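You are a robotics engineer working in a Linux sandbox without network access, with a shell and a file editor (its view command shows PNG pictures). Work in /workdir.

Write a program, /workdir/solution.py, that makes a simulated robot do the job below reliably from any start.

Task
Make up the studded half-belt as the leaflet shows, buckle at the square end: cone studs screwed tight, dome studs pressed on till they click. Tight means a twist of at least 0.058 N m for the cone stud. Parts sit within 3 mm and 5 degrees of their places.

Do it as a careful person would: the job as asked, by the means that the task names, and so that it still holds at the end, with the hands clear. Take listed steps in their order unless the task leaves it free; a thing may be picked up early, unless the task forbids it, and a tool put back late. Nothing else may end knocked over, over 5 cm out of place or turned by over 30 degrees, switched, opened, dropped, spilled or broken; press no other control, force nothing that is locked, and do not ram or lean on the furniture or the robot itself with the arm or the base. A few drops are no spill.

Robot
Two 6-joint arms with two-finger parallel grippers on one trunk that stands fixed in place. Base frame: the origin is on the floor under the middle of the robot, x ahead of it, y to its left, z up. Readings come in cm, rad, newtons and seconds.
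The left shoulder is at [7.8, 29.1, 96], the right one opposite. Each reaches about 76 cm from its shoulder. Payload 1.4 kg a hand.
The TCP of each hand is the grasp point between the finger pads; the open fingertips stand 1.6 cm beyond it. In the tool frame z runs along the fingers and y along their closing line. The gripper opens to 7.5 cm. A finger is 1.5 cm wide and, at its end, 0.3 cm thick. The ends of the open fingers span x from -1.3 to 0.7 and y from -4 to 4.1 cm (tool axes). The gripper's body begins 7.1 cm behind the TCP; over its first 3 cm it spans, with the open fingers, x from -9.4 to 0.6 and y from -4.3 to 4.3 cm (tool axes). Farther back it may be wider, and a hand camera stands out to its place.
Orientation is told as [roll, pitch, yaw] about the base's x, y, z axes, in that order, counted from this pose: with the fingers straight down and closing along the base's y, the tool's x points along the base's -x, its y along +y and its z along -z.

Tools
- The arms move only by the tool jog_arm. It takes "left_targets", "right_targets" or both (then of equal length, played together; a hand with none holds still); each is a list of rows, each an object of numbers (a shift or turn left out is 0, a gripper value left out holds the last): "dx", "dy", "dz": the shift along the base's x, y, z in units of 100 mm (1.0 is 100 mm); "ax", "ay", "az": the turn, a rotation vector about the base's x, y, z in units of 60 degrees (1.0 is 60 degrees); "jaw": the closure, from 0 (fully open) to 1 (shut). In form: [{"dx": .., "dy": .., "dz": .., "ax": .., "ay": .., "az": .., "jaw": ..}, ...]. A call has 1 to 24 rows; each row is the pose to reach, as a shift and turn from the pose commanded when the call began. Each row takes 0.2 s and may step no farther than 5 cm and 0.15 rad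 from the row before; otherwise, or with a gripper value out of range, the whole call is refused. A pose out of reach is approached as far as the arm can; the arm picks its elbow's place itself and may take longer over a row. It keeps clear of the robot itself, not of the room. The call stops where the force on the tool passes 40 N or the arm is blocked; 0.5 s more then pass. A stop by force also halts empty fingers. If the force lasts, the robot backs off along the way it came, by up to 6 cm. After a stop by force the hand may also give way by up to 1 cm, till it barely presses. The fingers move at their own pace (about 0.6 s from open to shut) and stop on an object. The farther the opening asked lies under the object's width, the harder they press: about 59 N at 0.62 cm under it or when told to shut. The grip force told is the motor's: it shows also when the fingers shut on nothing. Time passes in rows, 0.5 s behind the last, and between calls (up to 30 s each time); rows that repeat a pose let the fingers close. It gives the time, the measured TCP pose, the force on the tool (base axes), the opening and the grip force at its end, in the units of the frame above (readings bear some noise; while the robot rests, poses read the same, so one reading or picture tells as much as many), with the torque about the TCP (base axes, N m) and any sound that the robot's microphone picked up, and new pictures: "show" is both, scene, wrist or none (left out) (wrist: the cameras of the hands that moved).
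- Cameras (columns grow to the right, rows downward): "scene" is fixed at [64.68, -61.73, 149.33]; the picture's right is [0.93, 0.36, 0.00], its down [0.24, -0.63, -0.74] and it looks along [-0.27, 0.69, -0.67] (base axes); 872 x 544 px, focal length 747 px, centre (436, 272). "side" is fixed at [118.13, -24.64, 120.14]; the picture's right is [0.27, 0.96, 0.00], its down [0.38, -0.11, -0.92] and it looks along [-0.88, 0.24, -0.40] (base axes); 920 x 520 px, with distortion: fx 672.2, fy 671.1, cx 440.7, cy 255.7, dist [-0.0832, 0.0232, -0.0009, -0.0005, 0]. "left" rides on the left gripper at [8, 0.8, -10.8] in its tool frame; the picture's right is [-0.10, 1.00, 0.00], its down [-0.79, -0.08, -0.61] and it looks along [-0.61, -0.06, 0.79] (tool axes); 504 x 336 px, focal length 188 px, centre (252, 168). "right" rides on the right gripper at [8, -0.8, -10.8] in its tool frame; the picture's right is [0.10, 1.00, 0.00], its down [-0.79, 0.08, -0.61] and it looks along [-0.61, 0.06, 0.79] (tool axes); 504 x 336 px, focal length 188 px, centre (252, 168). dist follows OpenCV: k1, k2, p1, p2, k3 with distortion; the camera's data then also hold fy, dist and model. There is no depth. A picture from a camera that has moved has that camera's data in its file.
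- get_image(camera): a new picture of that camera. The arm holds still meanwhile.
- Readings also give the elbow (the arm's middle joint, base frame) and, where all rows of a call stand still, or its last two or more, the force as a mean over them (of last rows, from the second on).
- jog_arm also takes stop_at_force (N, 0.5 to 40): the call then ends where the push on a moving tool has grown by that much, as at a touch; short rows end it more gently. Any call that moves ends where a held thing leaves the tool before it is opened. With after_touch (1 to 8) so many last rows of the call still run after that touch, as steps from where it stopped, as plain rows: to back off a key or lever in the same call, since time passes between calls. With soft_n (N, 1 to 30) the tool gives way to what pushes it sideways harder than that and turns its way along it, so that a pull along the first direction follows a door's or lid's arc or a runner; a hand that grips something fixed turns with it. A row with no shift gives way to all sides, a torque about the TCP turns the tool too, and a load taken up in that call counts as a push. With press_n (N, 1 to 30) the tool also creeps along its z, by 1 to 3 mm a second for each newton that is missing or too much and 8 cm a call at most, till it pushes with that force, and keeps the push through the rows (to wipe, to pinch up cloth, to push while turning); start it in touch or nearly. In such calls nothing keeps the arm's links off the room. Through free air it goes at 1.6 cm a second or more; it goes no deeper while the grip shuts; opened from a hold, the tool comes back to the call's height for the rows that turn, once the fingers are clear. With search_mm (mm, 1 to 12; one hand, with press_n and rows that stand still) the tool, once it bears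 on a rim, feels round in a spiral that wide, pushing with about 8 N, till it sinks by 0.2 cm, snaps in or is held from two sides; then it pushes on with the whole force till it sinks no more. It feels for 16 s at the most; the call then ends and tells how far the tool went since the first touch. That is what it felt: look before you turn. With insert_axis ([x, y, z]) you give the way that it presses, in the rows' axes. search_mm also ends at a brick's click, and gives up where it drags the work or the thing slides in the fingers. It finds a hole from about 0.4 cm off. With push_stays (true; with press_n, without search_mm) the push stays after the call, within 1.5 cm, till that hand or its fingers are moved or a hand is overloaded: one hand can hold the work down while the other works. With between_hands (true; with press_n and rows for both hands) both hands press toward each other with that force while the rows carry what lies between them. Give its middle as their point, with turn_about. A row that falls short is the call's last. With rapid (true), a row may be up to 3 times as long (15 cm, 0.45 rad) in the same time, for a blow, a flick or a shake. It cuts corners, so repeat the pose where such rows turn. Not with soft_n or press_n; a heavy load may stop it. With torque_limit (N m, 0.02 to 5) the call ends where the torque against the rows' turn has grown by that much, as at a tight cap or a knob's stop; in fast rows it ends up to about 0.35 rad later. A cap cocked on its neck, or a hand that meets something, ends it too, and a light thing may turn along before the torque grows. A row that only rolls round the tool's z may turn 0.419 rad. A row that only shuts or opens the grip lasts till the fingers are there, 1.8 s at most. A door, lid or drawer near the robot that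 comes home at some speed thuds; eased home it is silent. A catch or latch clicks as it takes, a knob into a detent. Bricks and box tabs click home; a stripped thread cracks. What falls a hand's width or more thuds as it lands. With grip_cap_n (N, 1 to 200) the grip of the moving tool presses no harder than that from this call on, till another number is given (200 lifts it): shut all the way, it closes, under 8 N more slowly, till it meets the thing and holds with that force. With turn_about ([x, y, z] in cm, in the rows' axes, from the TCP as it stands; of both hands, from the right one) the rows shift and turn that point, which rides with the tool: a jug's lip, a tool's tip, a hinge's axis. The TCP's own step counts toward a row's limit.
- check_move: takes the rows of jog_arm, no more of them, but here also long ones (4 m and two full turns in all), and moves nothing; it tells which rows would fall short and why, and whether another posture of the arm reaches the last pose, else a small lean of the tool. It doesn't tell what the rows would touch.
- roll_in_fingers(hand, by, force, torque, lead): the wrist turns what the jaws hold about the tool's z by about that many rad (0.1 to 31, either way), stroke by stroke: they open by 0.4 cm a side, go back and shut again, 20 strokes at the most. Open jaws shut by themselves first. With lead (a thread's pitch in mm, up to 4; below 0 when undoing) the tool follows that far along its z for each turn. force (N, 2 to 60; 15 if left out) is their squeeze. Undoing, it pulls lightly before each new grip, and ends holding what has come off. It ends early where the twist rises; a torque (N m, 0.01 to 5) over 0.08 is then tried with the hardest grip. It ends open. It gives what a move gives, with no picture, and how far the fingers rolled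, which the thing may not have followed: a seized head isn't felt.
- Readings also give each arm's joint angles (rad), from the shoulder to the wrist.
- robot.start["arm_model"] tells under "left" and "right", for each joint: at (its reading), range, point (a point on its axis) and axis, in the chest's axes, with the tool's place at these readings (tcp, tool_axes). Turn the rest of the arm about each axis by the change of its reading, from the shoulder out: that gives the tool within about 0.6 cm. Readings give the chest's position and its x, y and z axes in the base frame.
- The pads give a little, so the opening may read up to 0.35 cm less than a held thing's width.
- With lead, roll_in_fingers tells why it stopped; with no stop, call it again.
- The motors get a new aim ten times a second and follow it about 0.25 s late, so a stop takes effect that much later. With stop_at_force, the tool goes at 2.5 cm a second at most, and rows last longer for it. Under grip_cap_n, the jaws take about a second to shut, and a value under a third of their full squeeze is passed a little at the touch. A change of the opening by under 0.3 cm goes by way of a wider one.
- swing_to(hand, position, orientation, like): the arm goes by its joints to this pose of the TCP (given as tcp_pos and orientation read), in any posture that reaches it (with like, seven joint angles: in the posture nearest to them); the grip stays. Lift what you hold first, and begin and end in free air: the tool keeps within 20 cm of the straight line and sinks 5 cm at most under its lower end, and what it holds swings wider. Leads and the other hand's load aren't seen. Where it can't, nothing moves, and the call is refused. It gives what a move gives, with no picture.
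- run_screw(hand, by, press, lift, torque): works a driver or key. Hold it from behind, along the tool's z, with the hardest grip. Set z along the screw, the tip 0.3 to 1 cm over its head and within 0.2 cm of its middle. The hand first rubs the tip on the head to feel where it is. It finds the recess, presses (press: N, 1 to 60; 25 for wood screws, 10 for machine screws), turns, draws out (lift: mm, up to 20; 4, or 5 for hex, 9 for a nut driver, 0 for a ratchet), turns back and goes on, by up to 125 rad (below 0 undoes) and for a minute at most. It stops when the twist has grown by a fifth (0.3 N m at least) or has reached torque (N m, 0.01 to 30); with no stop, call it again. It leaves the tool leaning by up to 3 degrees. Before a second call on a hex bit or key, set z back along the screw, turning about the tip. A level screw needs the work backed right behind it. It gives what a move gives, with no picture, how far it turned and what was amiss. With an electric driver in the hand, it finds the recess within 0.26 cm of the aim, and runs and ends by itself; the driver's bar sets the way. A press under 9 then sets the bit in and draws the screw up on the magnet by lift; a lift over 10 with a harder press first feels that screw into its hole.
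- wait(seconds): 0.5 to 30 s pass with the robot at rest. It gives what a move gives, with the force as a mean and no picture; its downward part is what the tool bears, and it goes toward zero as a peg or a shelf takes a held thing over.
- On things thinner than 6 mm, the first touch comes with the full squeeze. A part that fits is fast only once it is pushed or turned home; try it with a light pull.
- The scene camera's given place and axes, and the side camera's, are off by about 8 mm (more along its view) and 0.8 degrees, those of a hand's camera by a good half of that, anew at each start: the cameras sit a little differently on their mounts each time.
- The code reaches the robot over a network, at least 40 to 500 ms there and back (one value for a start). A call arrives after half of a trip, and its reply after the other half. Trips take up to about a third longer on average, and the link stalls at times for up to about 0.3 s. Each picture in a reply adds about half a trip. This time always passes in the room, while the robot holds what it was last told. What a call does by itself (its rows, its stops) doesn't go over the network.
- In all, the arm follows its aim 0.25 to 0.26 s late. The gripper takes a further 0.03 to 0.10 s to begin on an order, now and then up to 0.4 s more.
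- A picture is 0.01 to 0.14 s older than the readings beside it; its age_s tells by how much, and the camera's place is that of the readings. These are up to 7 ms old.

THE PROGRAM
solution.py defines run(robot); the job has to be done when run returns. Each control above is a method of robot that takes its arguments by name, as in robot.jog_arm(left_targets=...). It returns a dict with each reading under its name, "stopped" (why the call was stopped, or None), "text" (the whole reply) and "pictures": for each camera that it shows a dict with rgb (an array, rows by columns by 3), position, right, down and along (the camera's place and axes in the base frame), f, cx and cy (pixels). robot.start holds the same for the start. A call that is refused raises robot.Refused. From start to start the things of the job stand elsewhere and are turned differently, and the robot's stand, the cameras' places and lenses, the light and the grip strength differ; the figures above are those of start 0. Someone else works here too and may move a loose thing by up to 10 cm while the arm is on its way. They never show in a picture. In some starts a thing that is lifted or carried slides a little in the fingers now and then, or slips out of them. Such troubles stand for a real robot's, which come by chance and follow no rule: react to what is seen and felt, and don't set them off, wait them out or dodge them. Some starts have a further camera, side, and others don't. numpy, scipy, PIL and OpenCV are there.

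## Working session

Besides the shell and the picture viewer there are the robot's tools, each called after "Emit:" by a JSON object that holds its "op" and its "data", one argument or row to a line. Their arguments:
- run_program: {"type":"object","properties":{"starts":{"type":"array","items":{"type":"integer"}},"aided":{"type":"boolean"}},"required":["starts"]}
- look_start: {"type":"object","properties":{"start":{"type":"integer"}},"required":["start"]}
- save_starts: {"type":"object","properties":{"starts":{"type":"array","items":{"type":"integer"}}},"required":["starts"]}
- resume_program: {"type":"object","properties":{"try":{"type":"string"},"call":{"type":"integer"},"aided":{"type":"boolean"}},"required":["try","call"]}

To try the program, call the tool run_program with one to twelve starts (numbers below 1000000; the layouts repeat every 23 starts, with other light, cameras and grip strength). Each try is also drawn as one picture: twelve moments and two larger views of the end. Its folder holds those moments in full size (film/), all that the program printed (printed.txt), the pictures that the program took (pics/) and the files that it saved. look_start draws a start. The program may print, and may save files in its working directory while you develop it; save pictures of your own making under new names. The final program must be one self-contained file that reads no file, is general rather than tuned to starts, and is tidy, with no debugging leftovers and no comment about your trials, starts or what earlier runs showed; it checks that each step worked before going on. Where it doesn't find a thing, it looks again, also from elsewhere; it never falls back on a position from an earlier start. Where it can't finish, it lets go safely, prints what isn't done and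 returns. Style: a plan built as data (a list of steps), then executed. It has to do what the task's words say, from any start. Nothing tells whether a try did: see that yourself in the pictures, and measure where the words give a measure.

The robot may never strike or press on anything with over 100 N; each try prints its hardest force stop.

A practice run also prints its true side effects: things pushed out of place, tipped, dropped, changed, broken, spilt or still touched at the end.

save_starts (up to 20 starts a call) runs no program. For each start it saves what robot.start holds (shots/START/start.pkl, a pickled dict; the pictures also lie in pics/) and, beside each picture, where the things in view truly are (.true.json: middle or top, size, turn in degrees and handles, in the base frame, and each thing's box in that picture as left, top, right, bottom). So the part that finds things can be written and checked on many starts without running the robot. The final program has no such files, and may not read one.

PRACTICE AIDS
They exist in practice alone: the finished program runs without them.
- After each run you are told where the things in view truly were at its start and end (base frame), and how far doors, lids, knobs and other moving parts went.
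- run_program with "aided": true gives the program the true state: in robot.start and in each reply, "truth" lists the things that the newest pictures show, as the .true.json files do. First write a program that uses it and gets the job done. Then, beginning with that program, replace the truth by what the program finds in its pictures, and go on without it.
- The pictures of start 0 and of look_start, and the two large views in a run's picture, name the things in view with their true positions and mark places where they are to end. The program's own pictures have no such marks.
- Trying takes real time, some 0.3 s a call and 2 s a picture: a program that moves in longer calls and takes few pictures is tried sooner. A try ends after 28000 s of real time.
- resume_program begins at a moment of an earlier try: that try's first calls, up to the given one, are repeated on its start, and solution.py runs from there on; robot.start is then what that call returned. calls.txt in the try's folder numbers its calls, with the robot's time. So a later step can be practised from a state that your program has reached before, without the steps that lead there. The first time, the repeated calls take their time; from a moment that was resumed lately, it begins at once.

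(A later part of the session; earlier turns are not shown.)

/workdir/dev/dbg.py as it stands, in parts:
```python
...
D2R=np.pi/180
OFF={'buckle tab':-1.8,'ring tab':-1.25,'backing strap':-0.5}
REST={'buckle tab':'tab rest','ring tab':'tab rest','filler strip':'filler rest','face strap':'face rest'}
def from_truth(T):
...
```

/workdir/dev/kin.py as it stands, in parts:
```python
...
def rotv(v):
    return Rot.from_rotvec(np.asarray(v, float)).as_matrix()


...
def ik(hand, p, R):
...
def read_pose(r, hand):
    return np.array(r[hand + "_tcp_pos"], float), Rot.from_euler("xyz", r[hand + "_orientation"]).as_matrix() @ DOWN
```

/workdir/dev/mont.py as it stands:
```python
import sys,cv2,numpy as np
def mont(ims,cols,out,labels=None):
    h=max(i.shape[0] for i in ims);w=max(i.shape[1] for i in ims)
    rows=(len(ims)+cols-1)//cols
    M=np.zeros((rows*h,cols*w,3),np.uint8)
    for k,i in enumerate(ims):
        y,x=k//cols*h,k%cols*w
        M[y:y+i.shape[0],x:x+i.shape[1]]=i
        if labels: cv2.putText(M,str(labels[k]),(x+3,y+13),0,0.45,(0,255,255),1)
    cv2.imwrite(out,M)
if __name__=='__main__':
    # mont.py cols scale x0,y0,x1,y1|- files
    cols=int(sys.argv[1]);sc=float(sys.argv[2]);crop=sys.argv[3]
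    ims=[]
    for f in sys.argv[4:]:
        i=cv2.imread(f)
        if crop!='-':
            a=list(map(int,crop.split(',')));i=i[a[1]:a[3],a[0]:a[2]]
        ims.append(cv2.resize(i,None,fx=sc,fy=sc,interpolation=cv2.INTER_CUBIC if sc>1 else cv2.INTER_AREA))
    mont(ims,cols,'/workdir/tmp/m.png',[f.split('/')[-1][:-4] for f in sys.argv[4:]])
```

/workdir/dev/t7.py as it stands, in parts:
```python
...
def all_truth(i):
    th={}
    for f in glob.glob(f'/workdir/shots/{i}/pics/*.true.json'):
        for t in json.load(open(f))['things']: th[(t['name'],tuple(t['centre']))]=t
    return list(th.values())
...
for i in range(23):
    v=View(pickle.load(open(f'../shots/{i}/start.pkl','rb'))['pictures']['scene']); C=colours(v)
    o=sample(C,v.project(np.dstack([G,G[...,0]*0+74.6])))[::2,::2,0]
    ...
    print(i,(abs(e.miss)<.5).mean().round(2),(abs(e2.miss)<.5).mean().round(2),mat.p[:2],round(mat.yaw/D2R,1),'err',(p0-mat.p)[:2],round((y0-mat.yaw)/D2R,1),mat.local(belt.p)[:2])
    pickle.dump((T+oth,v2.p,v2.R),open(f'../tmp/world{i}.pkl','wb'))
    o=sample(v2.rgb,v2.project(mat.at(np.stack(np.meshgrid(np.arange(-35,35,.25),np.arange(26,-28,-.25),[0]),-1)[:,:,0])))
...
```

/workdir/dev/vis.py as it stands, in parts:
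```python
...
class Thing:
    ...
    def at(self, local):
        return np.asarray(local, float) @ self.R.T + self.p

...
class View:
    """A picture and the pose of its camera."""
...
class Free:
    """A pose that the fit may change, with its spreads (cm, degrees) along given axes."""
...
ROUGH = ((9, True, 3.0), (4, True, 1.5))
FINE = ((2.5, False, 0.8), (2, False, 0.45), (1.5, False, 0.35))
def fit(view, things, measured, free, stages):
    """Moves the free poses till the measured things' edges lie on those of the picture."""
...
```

View /workdir/tmp/m.png

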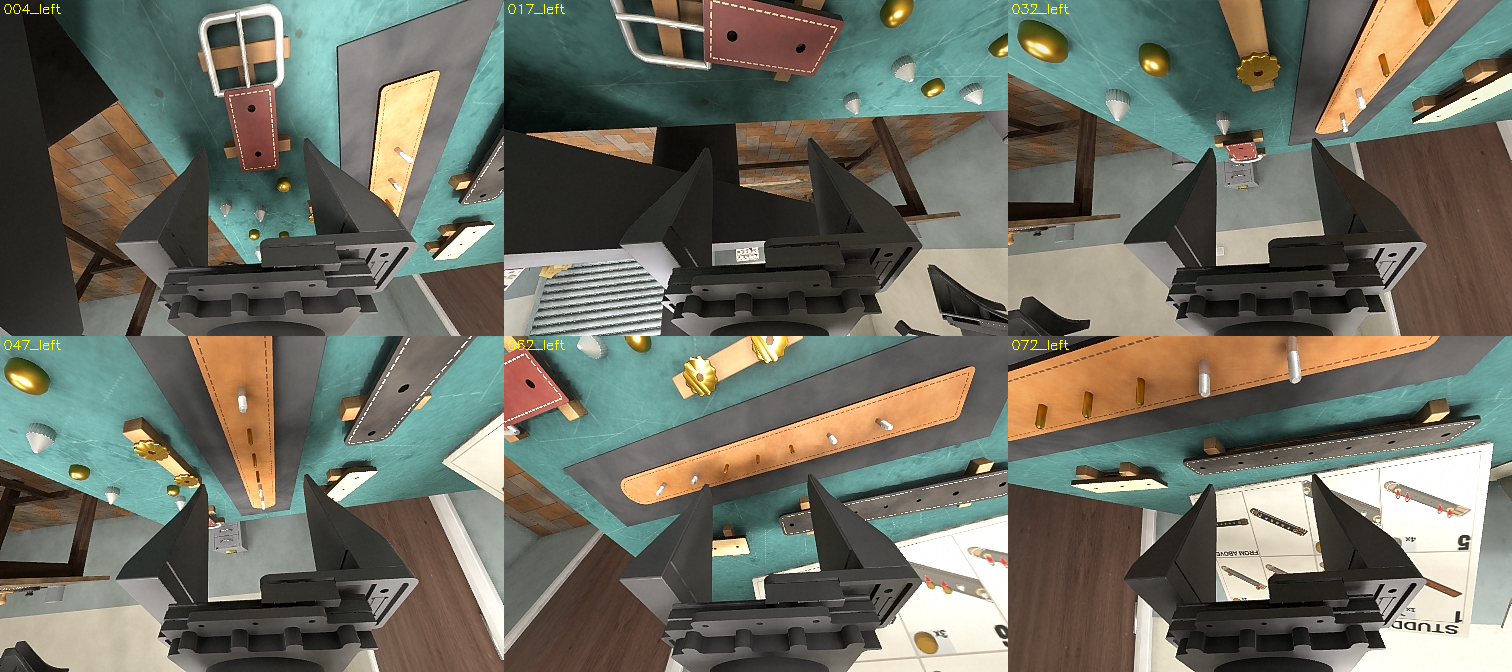

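```bash
cd /workdir/dev && cat > t8.py <<'EOF'
from dbg import *
def all_truth(i):
    th={}
    for f in glob.glob(f'/workdir/shots/{i}/pics/*.true.json'):
        for t in json.load(open(f))['things']: th[(t['name'],tuple(t['centre']))]=t
    return list(th.values())
L={}
for i in range(23):
    T,p,R=pickle.load(open(f'../tmp/world{i}.pkl','rb'))
    v=View(pickle.load(open(f'../shots/{i}/start.pkl','rb'))['pictures']['scene']); v.p,v.R=p,R
    mat,belt=T[:2]; p0,R0=mat.p.copy(),mat.R.copy(); best=(-1,)
    for dx in (-4,-2,0,2,4):
      for dy in (-1.5,0,1.5):
        mat.p=p0+R0@[dx,dy,0]; belt.p=mat.p.copy(); mat.R=R0.copy(); belt.R=R0.copy()
        e=fit(v,T,T[:2],[Free(mat,[3,3,0],[0,0,5]),Free(belt,[3,3,0],[0,0,5])],ROUGH+FINE)
        s=((abs(e.miss)<.5)*e.weight).mean()
        if s>best[0]: best=(s,mat.p.copy(),mat.R.copy(),belt.p.copy(),belt.R.copy())
    s,mat.p,mat.R,belt.p,belt.R=best
    L[i]=dict(things=[(t.kind,t.p,t.R) for t in T],cam=(p,R))
    kinds=[t.kind for t in T]
    def rel(t,x=0):
        o=''
        for b in ([6,30],[6,-30]):
            d=t.at([x,0,0])[:2]-b; a=(t.yaw-np.arctan2(d[1],d[0]))/D2R; a=(a+90)%180-90
            o+=f'{np.linalg.norm(d):3.0f}/{a:3.0f} '
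        return o
    g=lambda k:T[kinds.index(k)]
    print(f'{i:2d} {s:.2f}',mat.p[:2].round(1),round(mat.yaw/D2R),'| fill',rel(g('filler strip')),'| mid',rel(belt),'| ringpl',rel(belt,9.1),'| ring',rel(g('ring tab')),'| face',rel(g('face strap')),'| buck',rel(g('buckle tab'))[:8],len(T))
pickle.dump(L,open('../tmp/layouts.pkl','wb'))
EOF
python t8.py
```

```text
 0 0.73 [49.5  9.2] -45 | fill  62/-35  71/-88  | mid  48/-19  59/-87  | ringpl  57/-16  60/-78  | ring  62/ -6  51/-69  | face  42/-40  70/ 81  | buck  28/-18  20
 1 0.76 [56.6 -5. ] -45 | fill  74/-19  71/-68  | mid  61/-10  56/-71  | ringpl  70/ -9  60/-63  | ring  78/  7  55/-43  | face  54/-29  65/-89  | buck  49/ 10  20
 2 0.92 [53.1 -1.4] -45 | fill  71/-11  69/-61  | mid  57/-11  55/-76  | ringpl  66/-10  58/-67  | ring  73/ -6  53/-59  | face  52/-26  65/-86  | buck  37/ 10  20
 3 0.91 [51.5 -3.5] -90 | fill  74/-49  60/ 79  | mid  57/-54  53/ 60  | ringpl  62/-47  49/ 69  | ring  62/-34  36/ 76  | face  60/-74  70/ 51  | buck  34/-67  20
 4 0.94 [49.5  9.2] -45 | fill  69/  5  74/-45  | mid  48/-19  59/-87  | ringpl  57/-16  60/-78  | ring  62/ -2  48/-67  | face  50/-35  72/ 89  | buck  28/ -1  20
 5 0.29 [48.6 -3.5] -90 | fill  79/-34  60/-83  | mid  52/-55  52/ 55  | ringpl  58/-47  47/ 64  | ring  62/-28  36/ 82  | face  60/-76  69/ 49  | buck  34/-64  20
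 6 0.91 [53.1  5.6] -45 | fill  73/-33  73/-82  | mid  53/-18  59/-82  | ringpl  62/-15  61/-74  | ring  68/  3  51/-56  | face  48/-34  69/ 88  | buck  32/ 16  19
 7 0.91 [53.   5.6] -45 | fill  71/-32  75/-81  | mid  53/-17  59/-82  | ringpl  62/-15  61/-73  | ring  61/ -1  50/-66  | face  53/-32  71/-88  | buck  35/-27  20
 8 0.91 [46.   5.6] -45 | fill  66/-43  69/ 84  | mid  47/-14  54/-87  | ringpl  56/-11  55/-77  | ring  58/ -1  43/-72  | face  43/-28  66/ 89  | buck  27/  7  19
 9 0.79 [53.  -1.4] -45 | fill  66/-14  67/-68  | mid  57/-11  55/-76  | ringpl  66/-10  58/-68  | ring  69/  0  48/-58  | face  47/-21  64/-85  | buck  36/ 11  19
10 0.94 [46.   5.6] -45 | fill  66/-43  67/ 84  | mid  47/-14  54/-87  | ringpl  56/-11  55/-77  | ring  61/ 10  46/-56  | face  43/-24  65/-87  | buck  28/  2  19
11 0.79 [53.1  5.6] -45 | fill  65/-32  71/-84  | mid  53/-18  59/-82  | ringpl  62/-15  61/-74  | ring  67/ -2  51/-61  | face  45/-34  70/ 88  | buck  29/-25  20
12 0.92 [51.5 -3.5] -90 | fill  71/-64  59/ 62  | mid  56/-54  53/ 60  | ringpl  62/-47  49/ 69  | ring  62/-43  35/ 67  | face  58/-73  70/ 52  | buck  38/-71  20
13 0.96 [53.1 -1.4] -45 | fill  78/  1  72/-46  | mid  57/-11  55/-76  | ringpl  66/-10  58/-67  | ring  70/  7  49/-50  | face  53/-32  66/ 89  | buck  38/-14  20
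14 0.84 [53.1 -1.4] -45 | fill  71/-19  70/-69  | mid  57/-11  55/-76  | ringpl  66/-10  58/-67  | ring  71/ -7  52/-62  | face  52/-25  66/-85  | buck  33/  3  20
15 0.73 [53.1  5.7] -45 | fill  71/-15  74/-64  | mid  53/-18  59/-82  | ringpl  62/-15  61/-74  | ring  66/ -2  51/-62  | face  45/-37  70/ 85  | buck  28/-39  19
16 0.74 [46.5 -8.3] -90 | fill  77/-56  52/ 74  | mid  56/-46  46/ 62  | ringpl  63/-40  42/ 73  | ring  61/-21  29/ 84  | face  61/-64  60/ 56  | buck  32/-46  20
17 0.74 [56.4 -4.8] -45 | fill  79/ 10  74/-36  | mid  61/-10  56/-71  | ringpl  70/ -9  60/-63  | ring  78/  9  56/-41  | face  60/-10  67/-66  | buck  43/  7  20
18 0.76 [56.6 -5. ] -45 | fill  79/-20  74/-66  | mid  62/-10  56/-71  | ringpl  70/ -9  60/-63  | ring  76/ -0  54/-52  | face  55/-29  65/-88  | buck  44/-24  19
19 0.81 [53.   5.7] -45 | fill  67/-47  72/ 82  | mid  53/-18  59/-82  | ringpl  62/-15  61/-74  | ring  63/ -2  50/-65  | face  45/-28  69/-87  | buck  29/-43  19
20 0.77 [53.  -1.4] -45 | fill  72/-14  73/-63  | mid  57/-11  55/-76  | ringpl  66/-10  58/-67  | ring  72/ 14  48/-42  | face  52/-46  68/ 76  | buck  37/ 33  20
21 0.76 [56.6  2.1] -45 | fill  70/-21  73/-71  | mid  58/-16  60/-77  | ringpl  67/-14  63/-69  | ring  72/ -5  54/-60  | face  54/-28  73/-82  | buck  37/ -4  20
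22 0.83 [53.  12.7] -45 | fill  69/-23  77/-71  | mid  50/-25  64/-87  | ringpl  58/-21  65/-79  | ring  63/-42  54/ 76  | face  49/-41  74/ 85  | buck  29/-13  20
```

```bash
cd /workdir/dev && cat e1.py && cat > t9.py <<'EOF'
from dbg import *
import sys
log=pickle.load(open(f'../runs/{sys.argv[1]}/log.pkl','rb'))
h='left'; cmd=read_pose(log[0][2],h); Q=lambda r,h:np.array(r[h+'_joint angles'])[[0,1,3,4,5,6]]
pq=Q(log[0][2],h); pc=ik(h,*cmd)[0]
print(len({tuple(Q(r,'right')) for n,k,r,t in log if 'left_tcp_pos' in r}))
for i,(n,k,r,t) in enumerate(log):
    if h+'_targets' not in k: continue
    w=k[h+'_targets'][-1]; g=lambda *a:np.array([w.get(x,0) for x in a])
    cmd=(cmd[0]+10*g('dx','dy','dz'),rotv(g('ax','ay','az')*np.pi/3)@cmd[1])
    qc=ik(h,*cmd)[0]; q=Q(r,h)
    if i<int(sys.argv[2]): print(i,round(r['t'],1),'dcmd',np.rint((qc-pc)*1e3).astype(int),'dq',np.rint((q-pq)*1e3).astype(int),'err',np.rint((q-qc)*1e3).astype(int))
    pq,pc=q,qc
EOF
python t9.py 004_start0 36; python t9.py 005_start0 22;  python - <<'EOF'
import pickle
r=pickle.load(open('/workdir/runs/006_start0/log.pkl','rb'))[11][2]
print({k:v for k,v in r.items() if k not in('pictures',)})
EOF
```

```text
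def main(x):
    print(os.getcwd(), sys.version, list(x.last))
    h='left'
    c=np.array([49.1,9.6,75.]); u=np.array([.7071,-.7071,0])
    for s,z,pit in [(-5,92,0),(-5,85,0),(-8,80,0),(-10,80,-20),(0,80,15),(5,80,30),(10,81,45)]:
        p=c+s*u; p[2]=z; R=tool_axes(-45*D2R,pit*D2R)
        t=time.time()
        r=x.go(h,p,R,show='both')
        print(s,z,pit,x.err(h,p,R),ik(h,p,R),r['left_joint angles'],r['left_wrist_force'],r['left_torque'],r['t'],time.time()-t)
    print(r['text']); print(list(r))
    p=c+5*u; p[2]=81; R=tool_axes(-45*D2R,25*D2R)
    x.go(h,p,R)
    for ax in range(3):
        for k in [1,2,3,4,5,6,5,4,3,2,1,0,-1,-2,-3,-4,-5,-6,-4,-2,0]:
            d=np.zeros(3); d[ax]=k*0.1
            r=x.go(h,p+d,R)
            print(ax,k,*x.err(h,p,R),r['left_wrist_force'],r['left_torque'],r['t'])
    for j in (0.2,0.4,0.6,0.8,1.0):
        r=x.go(h,p,R,jaw=j,show='both')
        print(j,r['left_grip_width'],r['left_grasp_force'])
    r=x.call('get_image',camera='side'); print(r['text'],list(r))
2
1 2.1 dcmd [ -18  729 -717   -9   -4 -801] dq [ -21  719 -704  -14   -2 -800] err [ -2 -10  12  -4   3   2]
2 3.5 dcmd [   0    9  263 -271    0    0] dq [   4   14  248 -262    0    0] err [ 2 -5 -3  5  3  2]
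3 4.7 dcmd [ -23  -58  312 -254    0  -23] dq [ -25  -48  306 -251    0  -22] err [ 0  5 -9  8  3  3]
4 6.1 dcmd [  26  292 -435  473  116   45] dq [  27  286 -431  468  107   36] err [ 1 -1 -5  4 -6 -7]
5 8.2 dcmd [   1 -238  321 -660 -203   -8] dq [   1 -234  324 -657 -189   -1] err [ 1  3 -2  6  9  0]
6 9.6 dcmd [   4  -27  104 -329  -80   36] dq [   4  -23   98 -324  -82   31] err [ 1  7 -8 11  7 -5]
7 11.0 dcmd [   6    7   69 -334  -66   57] dq [   5   -3   79 -341  -66   59] err [ 1 -3  2  5  7 -2]
8 12.4 dcmd [   4   45 -234  531   97  -60] dq [   2   49 -234  522   84  -59] err [-1  0  2 -4 -5 -1]
9 13.3 dcmd [-1  4 -7  3  0 -1] dq [ 2  1 -9  4  0  2] err [ 1 -2  1 -3 -5  2]
10 14.2 dcmd [-1  4 -7  4  0 -1] dq [ -2   6 -11   5   0  -2] err [ 0  0 -3 -2 -5  1]
11 15.1 dcmd [-1  4 -7  4  0 -1] dq [ 0  5 -8  3  1  0] err [ 1  1 -4 -3 -3  1]
12 16.0 dcmd [-1  4 -7  4  0 -1] dq [-2  3 -9  6  0  0] err [ 0  0 -5  0 -3  2]
13 16.9 dcmd [-1  4 -7  4  0 -1] dq [ 0  4 -5  1  0  0] err [ 1  0 -3 -3 -3  3]
14 17.7 dcmd [-1  4 -8  4  0 -1] dq [  0   5 -11   7   0   0] err [ 2  1 -6  1 -2  4]
15 18.6 dcmd [ 1 -4  8 -4  0  1] dq [ 0  0  9 -1  0  0] err [ 1  5 -5  3 -3  3]
16 19.5 dcmd [ 1 -4  7 -4  0  1] dq [ 0 -2  5  0  0  0] err [ 0  7 -7  7 -3  2]
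17 20.3 dcmd [ 1 -4  7 -4  0  1] dq [ 0 -3  6  0  0  0] err [-1  8 -9 10 -3  1]
18 21.2 dcmd [ 1 -4  7 -4  0  1] dq [ 2 -4  8 -4  0  0] err [ 0  8 -8 10 -4  1]
19 22.1 dcmd [ 1 -4  7 -4  0  1] dq [ 0 -5 11 -3  0  0] err [-1  7 -4 11 -4  0]
20 22.9 dcmd [ 1 -4  7 -3  0  1] dq [ 0 -3  3 -4  0  0] err [-1  7 -9 10 -4 -1]
21 23.8 dcmd [ 1 -4  7 -3  0  1] dq [ 0 -6  9 -3  0  0] err [-2  5 -7 10 -5 -2]
22 24.6 dcmd [ 1 -4  7 -3  0  1] dq [ 2 -7 12 -6  0  0] err [-1  2 -2  8 -5 -3]
23 25.5 dcmd [ 1 -4  7 -3  0  1] dq [ 1 -3  9 -5  0  0] err [-1  3  0  6 -5 -3]
24 26.4 dcmd [ 1 -4  7 -3  0  1] dq [0 0 0 0 0 0] err [-2  7 -7 10 -6 -4]
25 27.3 dcmd [ 1 -4  7 -3  0  1] dq [ 2 -4  9 -3  0  0] err [-1  7 -5 10 -6 -5]
26 28.2 dcmd [ 1 -4  7 -3  0  1] dq [ 0 -3  7 -4  0  0] err [-2  7 -5  9 -7 -6]
27 29.1 dcmd [ -2   8 -14   7  -1  -2] dq [  0   2 -11   0   0   0] err [ 0  2 -2  3 -6 -4]
28 29.9 dcmd [ -2   8 -14   7  -1  -2] dq [ -2   7 -14   2   0   0] err [ 0  1 -2 -2 -5 -3]
29 30.8 dcmd [ -2   8 -14   7  -1  -2] dq [ -3   8 -16   5   0   0] err [-1  1 -4 -4 -4 -1]
30 31.7 dcmd [-2 -2  3 -1 -1 -2] dq [ 0 -1  0  0  0  0] err [ 0  2 -7 -3 -4  1]
31 32.5 dcmd [-2 -2  3 -1 -1 -2] dq [-2  0  4  0  0 -2] err [ 0  4 -6 -1 -3  0]
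32 33.4 dcmd [-2 -2  3 -1 -1 -2] dq [-2  0  0  0  0  0] err [  0   6 -10   0  -2   2]
33 34.2 dcmd [-2 -2  3 -1 -1 -2] dq [-1 -2  7  0  0 -1] err [ 1  6 -6  1 -1  3]
34 35.2 dcmd [-2 -2  3 -1 -1 -2] dq [0 0 0 0 0 0] err [ 3  7 -9  2 -1  4]
35 36.1 dcmd [-2 -2  3 -1 -1 -2] dq [-4 -4  5  0  0 -2] err [ 1  5 -7  4  0  4]
33
1 2.5 dcmd [ 268  609  177 -358   95 -668] dq [ 267  604  183 -360   93 -663] err [ 0 -5  5 -1 -1  6]
2 3.3 dcmd [0 0 0 0 0 0] dq [ 0  2  0  0  0 -2] err [ 0 -3  5 -1 -1  4]
3 4.9 dcmd [ -33 -296  363 -492  -99  -55] dq [ -35 -290  353 -485  -96  -53] err [-1  3 -5  6  2  6]
4 5.7 dcmd [0 0 0 0 0 0] dq [0 0 0 0 0 0] err [-1  3 -5  6  2  6]
5 7.4 dcmd [ -47 -284  349 -567 -156   -7] dq [ -47 -286  349 -560 -154  -12] err [-1  1 -5 12  5  1]
6 8.3 dcmd [0 0 0 0 0 0] dq [0 0 0 0 0 0] err [-1  1 -5 12  5  1]
7 11.1 dcmd [-115  178 -239  563  156  892] dq [-111  175 -236  551  154  887] err [ 3 -2 -2  1  2 -4]
8 11.9 dcmd [0 0 0 0 0 0] dq [ 0  1 -2  0  0  0] err [ 3 -1 -4  1  2 -4]
9 13.9 dcmd [  96 -206  297 -579  384   -1] dq [  92 -199  288 -560  377    9] err [ -1   6 -13  19  -4   6]
10 14.7 dcmd [0 0 0 0 0 0] dq [ 2 -1  2  0  0  0] err [  1   5 -11  19  -4   6]
11 19.5 dcmd [  168   113  -164   540  -384 -2004] dq [  166   104  -152   519  -384 -2008] err [ 0 -4  1 -1 -5  2]
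12 20.3 dcmd [0 0 0 0 0 0] dq [ 0  0 -1  0  0  0] err [ 0 -4  0 -1 -5  2]
13 22.0 dcmd [-147  -47    9   19 -523 -142] dq [-147  -49   10   26 -510 -136] err [ 0 -6  1  6  8  8]
14 22.9 dcmd [0 0 0 0 0 0] dq [0 0 0 0 0 0] err [ 0 -6  1  6  8  8]
15 26.3 dcmd [  121   682 -1018   355   523  1512] dq [  120   685 -1016   345   515  1503] err [-1 -2  3 -4  0 -1]
16 27.2 dcmd [0 0 0 0 0 0] dq [ 0  0 -2  0  0  0] err [-1 -2  1 -4  0 -1]
17 29.1 dcmd [   -3  -304   640 -1034   -15     3] dq [    0  -294   632 -1019    -9     9] err [ 2  8 -7 11  6  6]
18 30.0 dcmd [0 0 0 0 0 0] dq [ 0  0 -1  0 -2 -2] err [ 2  8 -8 11  4  4]
19 31.9 dcmd [  10   27  -19   92 -370 -487] dq [   7   20  -11   75 -370 -483] err [-1  0  0 -6  4  7]
20 32.8 dcmd [0 0 0 0 0 0] dq [ 0  0  5  0  0 -2] err [-1  0  5 -6  4  5]
21 35.8 dcmd [-20   0   4 -19 744 968] dq [-15  -4  -1 -10 740 960] err [ 3 -3  0  2  0 -2]
{'stopped': "stopped in row 7 (left hand): the force on the tool changed by as much as was asked; the commanded pose now lies on the row's line, as far along as the tool got", 'text': "t: 17.6\nleft_tcp_pos: [42.01, 21.54, 76.53]\nleft_orientation: [0.002, 0.353, -0.78]\nleft_wrist_force: [-3.6, 0.9, 2.1]\nleft_torque: [0.01, 0.02, -0.02]\nleft_grip_width: 0.0\nleft_grasp_force: 44.9\nleft_joint angles: [0.344, 1.079, 0.0, 1.178, 1.206, 1.717, -0.412]\nleft_elbow: [29.81, 21.49, 108.53]\nright_tcp_pos: [28.67, -42.18, 95.51]\nright_orientation: [-0.011, 0.002, -0.007]\nright_wrist_force: [-0.4, 0.5, -0.3]\nright_torque: [0.03, -0.01, 0.0]\nright_grip_width: 7.51\nright_grasp_force: 0.0\nright_joint angles: [-0.417, 0.096, 0.0, 1.824, 1.218, 1.581, -0.41]\nright_elbow: [10.09, -31.81, 122.31]\nleft joints allow a turn about the tool's z of: [1.571, -2.443]\nchest position: [0.01, -0.01, 96.02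]\nchest axes: [[1.0, 0.0, 0.0], [0.0, 1.0, 0.0], [0.0, 0.0, 1.0]]\nstopped in row 7 (left hand): the force on the tool changed by as much as was asked; the commanded pose now lies on the row's line, as far along as the tool got", 't': 17.6, 'left_tcp_pos': [42.01, 21.54, 76.53], 'left_orientation': [0.002, 0.353, -0.78], 'left_wrist_force': [-3.6, 0.9, 2.1], 'left_torque': [0.01, 0.02, -0.02], 'left_grip_width': 0.0, 'left_grasp_force': 44.9, 'left_joint angles': [0.344, 1.079, 0.0, 1.178, 1.206, 1.717, -0.412], 'left_elbow': [29.81, 21.49, 108.53], 'right_tcp_pos': [28.67, -42.18, 95.51], 'right_orientation': [-0.011, 0.002, -0.007], 'right_wrist_force': [-0.4, 0.5, -0.3], 'right_torque': [0.03, -0.01, 0.0], 'right_grip_width': 7.51, 'right_grasp_force': 0.0, 'right_joint angles': [-0.417, 0.096, 0.0, 1.824, 1.218, 1.581, -0.41], 'right_elbow': [10.09, -31.81, 122.31], "left joints allow a turn about the tool's z of": [1.571, -2.443], 'chest position': [0.01, -0.01, 96.02], 'chest axes': [[1.0, 0.0, 0.0], [0.0, 1.0, 0.0], [0.0, 0.0, 1.0]], 'stopped in row 7 (left hand)': "the force on the tool changed by as much as was asked; the commanded pose now lies on the row's line, as far along as the tool got", 'truth': [{'name': 'buckle tab', 'centre': [27.2, 14.7, 75.5], 'size': [11.8, 5.1, 0.6], 'yaw': -55.0, 'tilt': 0, 'foot_top_z': [75.2, 75.8]}, {'name': 'ring tab', 'centre': [54.1, -11.8, 75.5], 'size': [10.7, 5.2, 0.6], 'yaw': 133.0, 'tilt': 0, 'foot_top_z': [75.2, 75.8]}, {'name': 'filler strip', 'centre': [65.1, 10.1, 75.5], 'size': [9.8, 3.6, 0.6], 'yaw': -54.0, 'tilt': 0, 'foot_top_z': [75.2, 75.8]}, {'name': 'face strap', 'centre': [48.0, 25.5, 75.4], 'size': [25.2, 4.0, 0.4], 'yaw': -46.0, 'tilt': 0, 'foot_top_z': [75.2, 75.5]}, {'name': 'rosette washer', 'centre':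 [41.2, 5.9, 75.3], 'size': [2.6, 2.6, 0.3], 'yaw': -41.0, 'tilt': 0, 'foot_top_z': [75.2, 75.5]}, {'name': 'rosette washer', 'centre': [45.5, 2.2, 75.3], 'size': [2.6, 2.6, 0.3], 'yaw': -41.0, 'tilt': 0, 'foot_top_z': [75.2, 75.5]}, {'name': 'cone stud', 'centre': [34.4, 2.9, 75.0], 'size': [1.4, 1.4, 2.0], 'yaw': 23.0, 'tilt': 0, 'foot_top_z': [74.0, 76.0]}, {'name': 'cone stud', 'centre': [30.2, 2.1, 75.0], 'size': [1.4, 1.4, 2.0], 'yaw': -144.0, 'tilt': 0, 'foot_top_z': [74.0, 76.0]}, {'name': 'cone stud', 'centre': [47.4, -5.5, 75.0], 'size': [1.4, 1.4, 2.0], 'yaw': -79.0, 'tilt': 0, 'foot_top_z': [74.0, 76.0]}, {'name': 'cone stud', 'centre': [39.3, -6.1, 75.0], 'size': [1.4, 1.4, 2.0], 'yaw': 105.0, 'tilt': 0, 'foot_top_z': [74.0, 76.0]}, {'name': 'dome stud', 'centre': [34.6, 8.2, 74.6], 'size': [1.6, 1.6, 1.2], 'yaw': 74.0, 'tilt': 0, 'foot_top_z': [74.0, 75.2]}, {'name': 'dome stud', 'centre': [36.3, -2.3, 74.6], 'size': [1.6, 1.6, 1.2], 'yaw': 8.0, 'tilt': 0, 'foot_top_z': [74.0, 75.2]}, {'name': 'dome stud', 'centre': [40.7, -1.0, 74.6], 'size': [1.6, 1.6, 1.2], 'yaw': -172.0, 'tilt': 0, 'foot_top_z': [74.0, 75.2]}, {'name': 'strap rest', 'centre': [48.0, 25.5, 74.6], 'size': [19.2, 6.0, 1.2], 'yaw': -46.0, 'tilt': 0, 'foot_top_z': [74.0, 75.2]}, {'name': 'backing strap', 'centre': [49.1, 9.6, 75.6], 'size': [34.6, 4.0, 2.4], 'yaw': -45.0, 'tilt': 0, 'foot_top_z': [74.4, 76.8]}, {'name': 'strap rest', 'centre': [27.3, 14.5, 74.6], 'size': [8.7, 6.0, 1.2], 'yaw': -55.0, 'tilt': 0, 'foot_top_z': [74.0, 75.2]}]}
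```

```bash
cd /workdir/dev && cat > t9.py <<'EOF'
from dbg import *
import sys
log=pickle.load(open(f'../runs/{sys.argv[1]}/log.pkl','rb'))
h='left'; cmd=read_pose(log[0][2],h); Q=lambda r,h:ik(h,*read_pose(r,h))[0]
pq=Q(log[0][2],h); pc=ik(h,*cmd)[0]
print(np.std([np.r_[r['right_tcp_pos'],r['right_orientation'],r['right_joint angles'],r['right_wrist_force'],r['right_torque']] for n,k,r,t in log[:55] if 'left_tcp_pos' in r],0).round(4).tolist())
for i,(n,k,r,t) in enumerate(log):
    if h+'_targets' not in k: continue
    w=k[h+'_targets'][-1]; g=lambda *a:np.array([w.get(x,0) for x in a])
    cmd=(cmd[0]+10*g('dx','dy','dz'),rotv(g('ax','ay','az')*np.pi/3)@cmd[1])
    qc=ik(h,*cmd)[0]; q=Q(r,h); I=lambda a:' '.join('%d'%round(x) for x in a)
    if i<int(sys.argv[2]): print(i,'dcmd',I((qc-pc)*1e3),'| err',I((q-qc)*1e3),'| xyz',I(100*(read_pose(r,h)[0]-cmd[0])))
    pq,pc=q,qc
EOF
python t9.py 004_start0 72 | sed -n '1p;9,73p'; python t9.py 005_start0 14
```

```text
[0.0013, 0.0037, 0.0, 0.0, 0.0006, 0.0006, 0.0003, 0.0, 0.0, 0.0, 0.0, 0.0, 0.0, 0.4429, 0.5149, 0.4281, 0.0194, 0.0201, 0.0209]
8 dcmd 4 45 -234 531 97 -60 | err -1 -3 5 -7 -7 0 | xyz 0 -4 2
9 dcmd -1 4 -7 3 0 -1 | err 0 -2 2 -7 -6 2 | xyz 4 -15 7
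10 dcmd -1 4 -7 4 0 -1 | err -1 -3 1 -4 -6 0 | xyz 7 -10 15
11 dcmd -1 4 -7 4 0 -1 | err 0 -1 -2 -2 -3 1 | xyz 8 -11 11
12 dcmd -1 4 -7 4 0 -1 | err 1 0 -6 0 -3 2 | xyz 10 -18 19
13 dcmd -1 4 -7 4 0 -1 | err 2 0 -4 -1 -3 3 | xyz 5 -20 14
14 dcmd -1 4 -8 4 0 -1 | err 1 0 -6 2 -2 3 | xyz 7 -17 16
15 dcmd 1 -4 8 -4 0 1 | err 0 5 -6 3 -4 1 | xyz -2 -7 -10
16 dcmd 1 -4 7 -4 0 1 | err 0 7 -8 6 -2 2 | xyz -5 -2 -19
17 dcmd 1 -4 7 -4 0 1 | err 0 9 -11 11 -4 0 | xyz -7 -1 -18
18 dcmd 1 -4 7 -4 0 1 | err 0 6 -5 9 -4 0 | xyz -16 1 -20
19 dcmd 1 -4 7 -4 0 1 | err -1 5 -3 8 -4 -1 | xyz -16 8 -21
20 dcmd 1 -4 7 -3 0 1 | err -1 7 -7 10 -4 -1 | xyz -11 6 -21
21 dcmd 1 -4 7 -3 0 1 | err -2 6 -8 11 -5 -3 | xyz -8 9 -14
22 dcmd 1 -4 7 -3 0 1 | err -2 4 -3 10 -5 -4 | xyz -18 12 -19
23 dcmd 1 -4 7 -3 0 1 | err -1 3 1 6 -5 -4 | xyz -21 9 -22
24 dcmd 1 -4 7 -3 0 1 | err -2 7 -5 9 -6 -5 | xyz -12 9 -23
25 dcmd 1 -4 7 -3 0 1 | err -1 7 -6 9 -6 -6 | xyz -14 4 -24
26 dcmd 1 -4 7 -3 0 1 | err -3 7 -6 9 -7 -7 | xyz -8 11 -21
27 dcmd -2 8 -14 7 -1 -2 | err -1 2 -4 4 -5 -4 | xyz 0 -2 0
28 dcmd -2 8 -14 7 -1 -2 | err -1 0 -3 -1 -5 -3 | xyz 10 -8 10
29 dcmd -2 8 -14 7 -1 -2 | err -1 2 -4 -3 -5 -2 | xyz 13 -7 4
30 dcmd -2 -2 3 -1 -1 -2 | err 0 3 -8 0 -3 1 | xyz 15 -14 8
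31 dcmd -2 -2 3 -1 -1 -2 | err 0 3 -6 -2 -4 1 | xyz 14 -12 5
32 dcmd -2 -2 3 -1 -1 -2 | err 1 6 -11 2 -2 3 | xyz 14 -18 3
33 dcmd -2 -2 3 -1 -1 -2 | err 0 5 -6 2 -2 1 | xyz 3 -7 -9
34 dcmd -2 -2 3 -1 -1 -2 | err 2 7 -9 2 -1 5 | xyz 3 -17 -10
35 dcmd -2 -2 3 -1 -1 -2 | err 1 7 -9 5 1 4 | xyz 1 -7 -10
36 dcmd 2 2 -3 1 1 2 | err 0 4 -7 3 -1 2 | xyz 8 -5 -1
37 dcmd 2 2 -3 1 1 2 | err -1 1 -2 0 -2 1 | xyz 3 1 -1
38 dcmd 2 2 -3 1 1 2 | err -1 1 -1 1 -2 -1 | xyz 1 4 -3
39 dcmd 2 2 -3 1 1 2 | err -1 1 -4 2 -2 -3 | xyz 9 2 5
40 dcmd 2 2 -3 1 1 2 | err -1 0 -5 1 -3 -4 | xyz 11 -2 11
41 dcmd 2 2 -3 1 1 2 | err -1 -1 -3 -1 -2 -6 | xyz 13 0 13
42 dcmd 2 2 -3 1 1 2 | err -1 0 -6 0 -3 -6 | xyz 19 -4 18
43 dcmd 2 2 -3 1 1 2 | err -1 1 -7 2 -4 -6 | xyz 14 -5 15
44 dcmd 2 2 -3 1 1 2 | err -1 1 -6 0 -6 -7 | xyz 17 -7 14
45 dcmd 2 2 -3 1 1 2 | err 0 0 -8 2 -5 -6 | xyz 15 -12 23
46 dcmd 2 2 -3 1 1 2 | err -2 -2 -3 0 -6 -8 | xyz 13 -3 22
47 dcmd 2 2 -4 1 1 2 | err -1 0 -5 1 -5 -7 | xyz 11 -5 14
48 dcmd -4 -4 7 -3 -1 -3 | err 0 1 -3 0 -5 -4 | xyz 6 -8 4
49 dcmd -4 -4 7 -3 -1 -3 | err 0 5 -8 6 -4 -2 | xyz 2 -5 -5
50 dcmd -4 -4 7 -3 -1 -3 | err 1 8 -14 8 -2 1 | xyz 9 -11 -4
51 dcmd 0 -1 -2 3 0 0 | err 1 7 -9 4 -2 2 | xyz 4 -10 -10
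52 dcmd 0 -1 -2 3 0 0 | err 1 8 -8 1 -2 2 | xyz 4 -10 -20
53 dcmd 0 -1 -2 3 0 0 | err 1 7 -5 -1 -2 0 | xyz 3 -9 -18
54 dcmd 0 -1 -2 3 0 0 | err 0 6 -5 0 -2 0 | xyz 3 -7 -14
55 dcmd 0 -1 -2 3 0 0 | err 0 8 -12 3 -2 1 | xyz 13 -13 -5
56 dcmd 0 -1 -2 3 0 0 | err 1 8 -10 3 -2 0 | xyz 8 -11 -13
57 dcmd 0 1 2 -3 0 0 | err 0 7 -9 5 -3 0 | xyz 4 -9 -10
58 dcmd 0 1 2 -3 0 0 | err 0 6 -5 7 -2 1 | xyz -11 -1 -17
59 dcmd 0 1 2 -3 0 0 | err 0 5 -9 10 -3 0 | xyz -6 -1 -5
60 dcmd 0 1 2 -3 0 0 | err 2 3 -8 11 0 2 | xyz -9 -6 4
61 dcmd 0 1 2 -3 0 0 | err 1 1 -4 10 0 2 | xyz -15 -1 3
62 dcmd 0 1 2 -3 0 0 | err 0 2 -8 14 -2 1 | xyz -12 -1 8
63 dcmd 0 1 2 -3 0 0 | err 2 -1 -2 9 -1 0 | xyz -17 -4 5
64 dcmd 0 1 2 -3 0 0 | err 1 -3 1 5 -2 1 | xyz -17 -2 6
65 dcmd 0 1 2 -3 0 0 | err 1 -4 0 8 -2 1 | xyz -17 -1 15
66 dcmd 0 1 1 -3 0 0 | err 1 -1 -4 8 -3 1 | xyz -8 -7 15
67 dcmd 0 1 1 -3 0 0 | err 0 -2 -6 10 -3 0 | xyz -6 -5 21
68 dcmd 0 1 1 -3 0 0 | err 0 0 -8 10 -3 1 | xyz -3 -6 19
69 dcmd 0 -3 -3 6 0 0 | err 1 2 -5 5 -3 0 | xyz -5 -9 0
70 dcmd 0 -3 -3 6 0 0 | err 1 4 -3 -2 -2 1 | xyz 2 -13 -8
71 dcmd 0 -3 -3 6 0 0 | err 1 6 -1 -5 -1 1 | xyz 0 -8 -26
[0.0013, 0.005, 0.0, 0.0, 0.0006, 0.0008, 0.0003, 0.0, 0.0, 0.0, 0.0, 0.0, 0.0, 0.358, 0.5152, 0.5184, 0.017, 0.0186, 0.0229]
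1 dcmd 268 609 177 -358 95 -668 | err 2 -5 5 -1 -1 6 | xyz -13 0 7
2 dcmd 0 0 0 0 0 0 | err 1 -3 3 0 -2 4 | xyz -10 -1 5
3 dcmd -33 -296 363 -492 -99 -55 | err -1 2 -4 5 1 6 | xyz 2 1 2
4 dcmd 0 0 0 0 0 0 | err -1 2 -4 4 3 6 | xyz 3 3 2
5 dcmd -47 -284 349 -567 -156 -7 | err 0 1 -4 12 7 2 | xyz -4 14 -3
6 dcmd 0 0 0 0 0 0 | err 1 1 -5 13 7 3 | xyz -4 13 -2
7 dcmd -115 178 -239 563 156 892 | err 2 -2 -1 1 2 -5 | xyz 3 -3 7
8 dcmd 0 0 0 0 0 0 | err 2 -1 -3 2 3 -5 | xyz 5 -2 5
9 dcmd 96 -206 297 -579 384 -1 | err 0 6 -13 18 -6 6 | xyz -3 -13 -2
10 dcmd 0 0 0 0 0 0 | err 0 5 -11 17 -5 4 | xyz -7 -8 -3
11 dcmd 168 113 -164 540 -384 -2004 | err -1 -4 0 -2 -4 3 | xyz 2 -10 8
12 dcmd 0 0 0 0 0 0 | err -1 -4 0 -1 -4 3 | xyz 1 -8 8
13 dcmd -147 -47 9 19 -523 -142 | err 1 -4 1 5 8 8 | xyz -6 19 4
```

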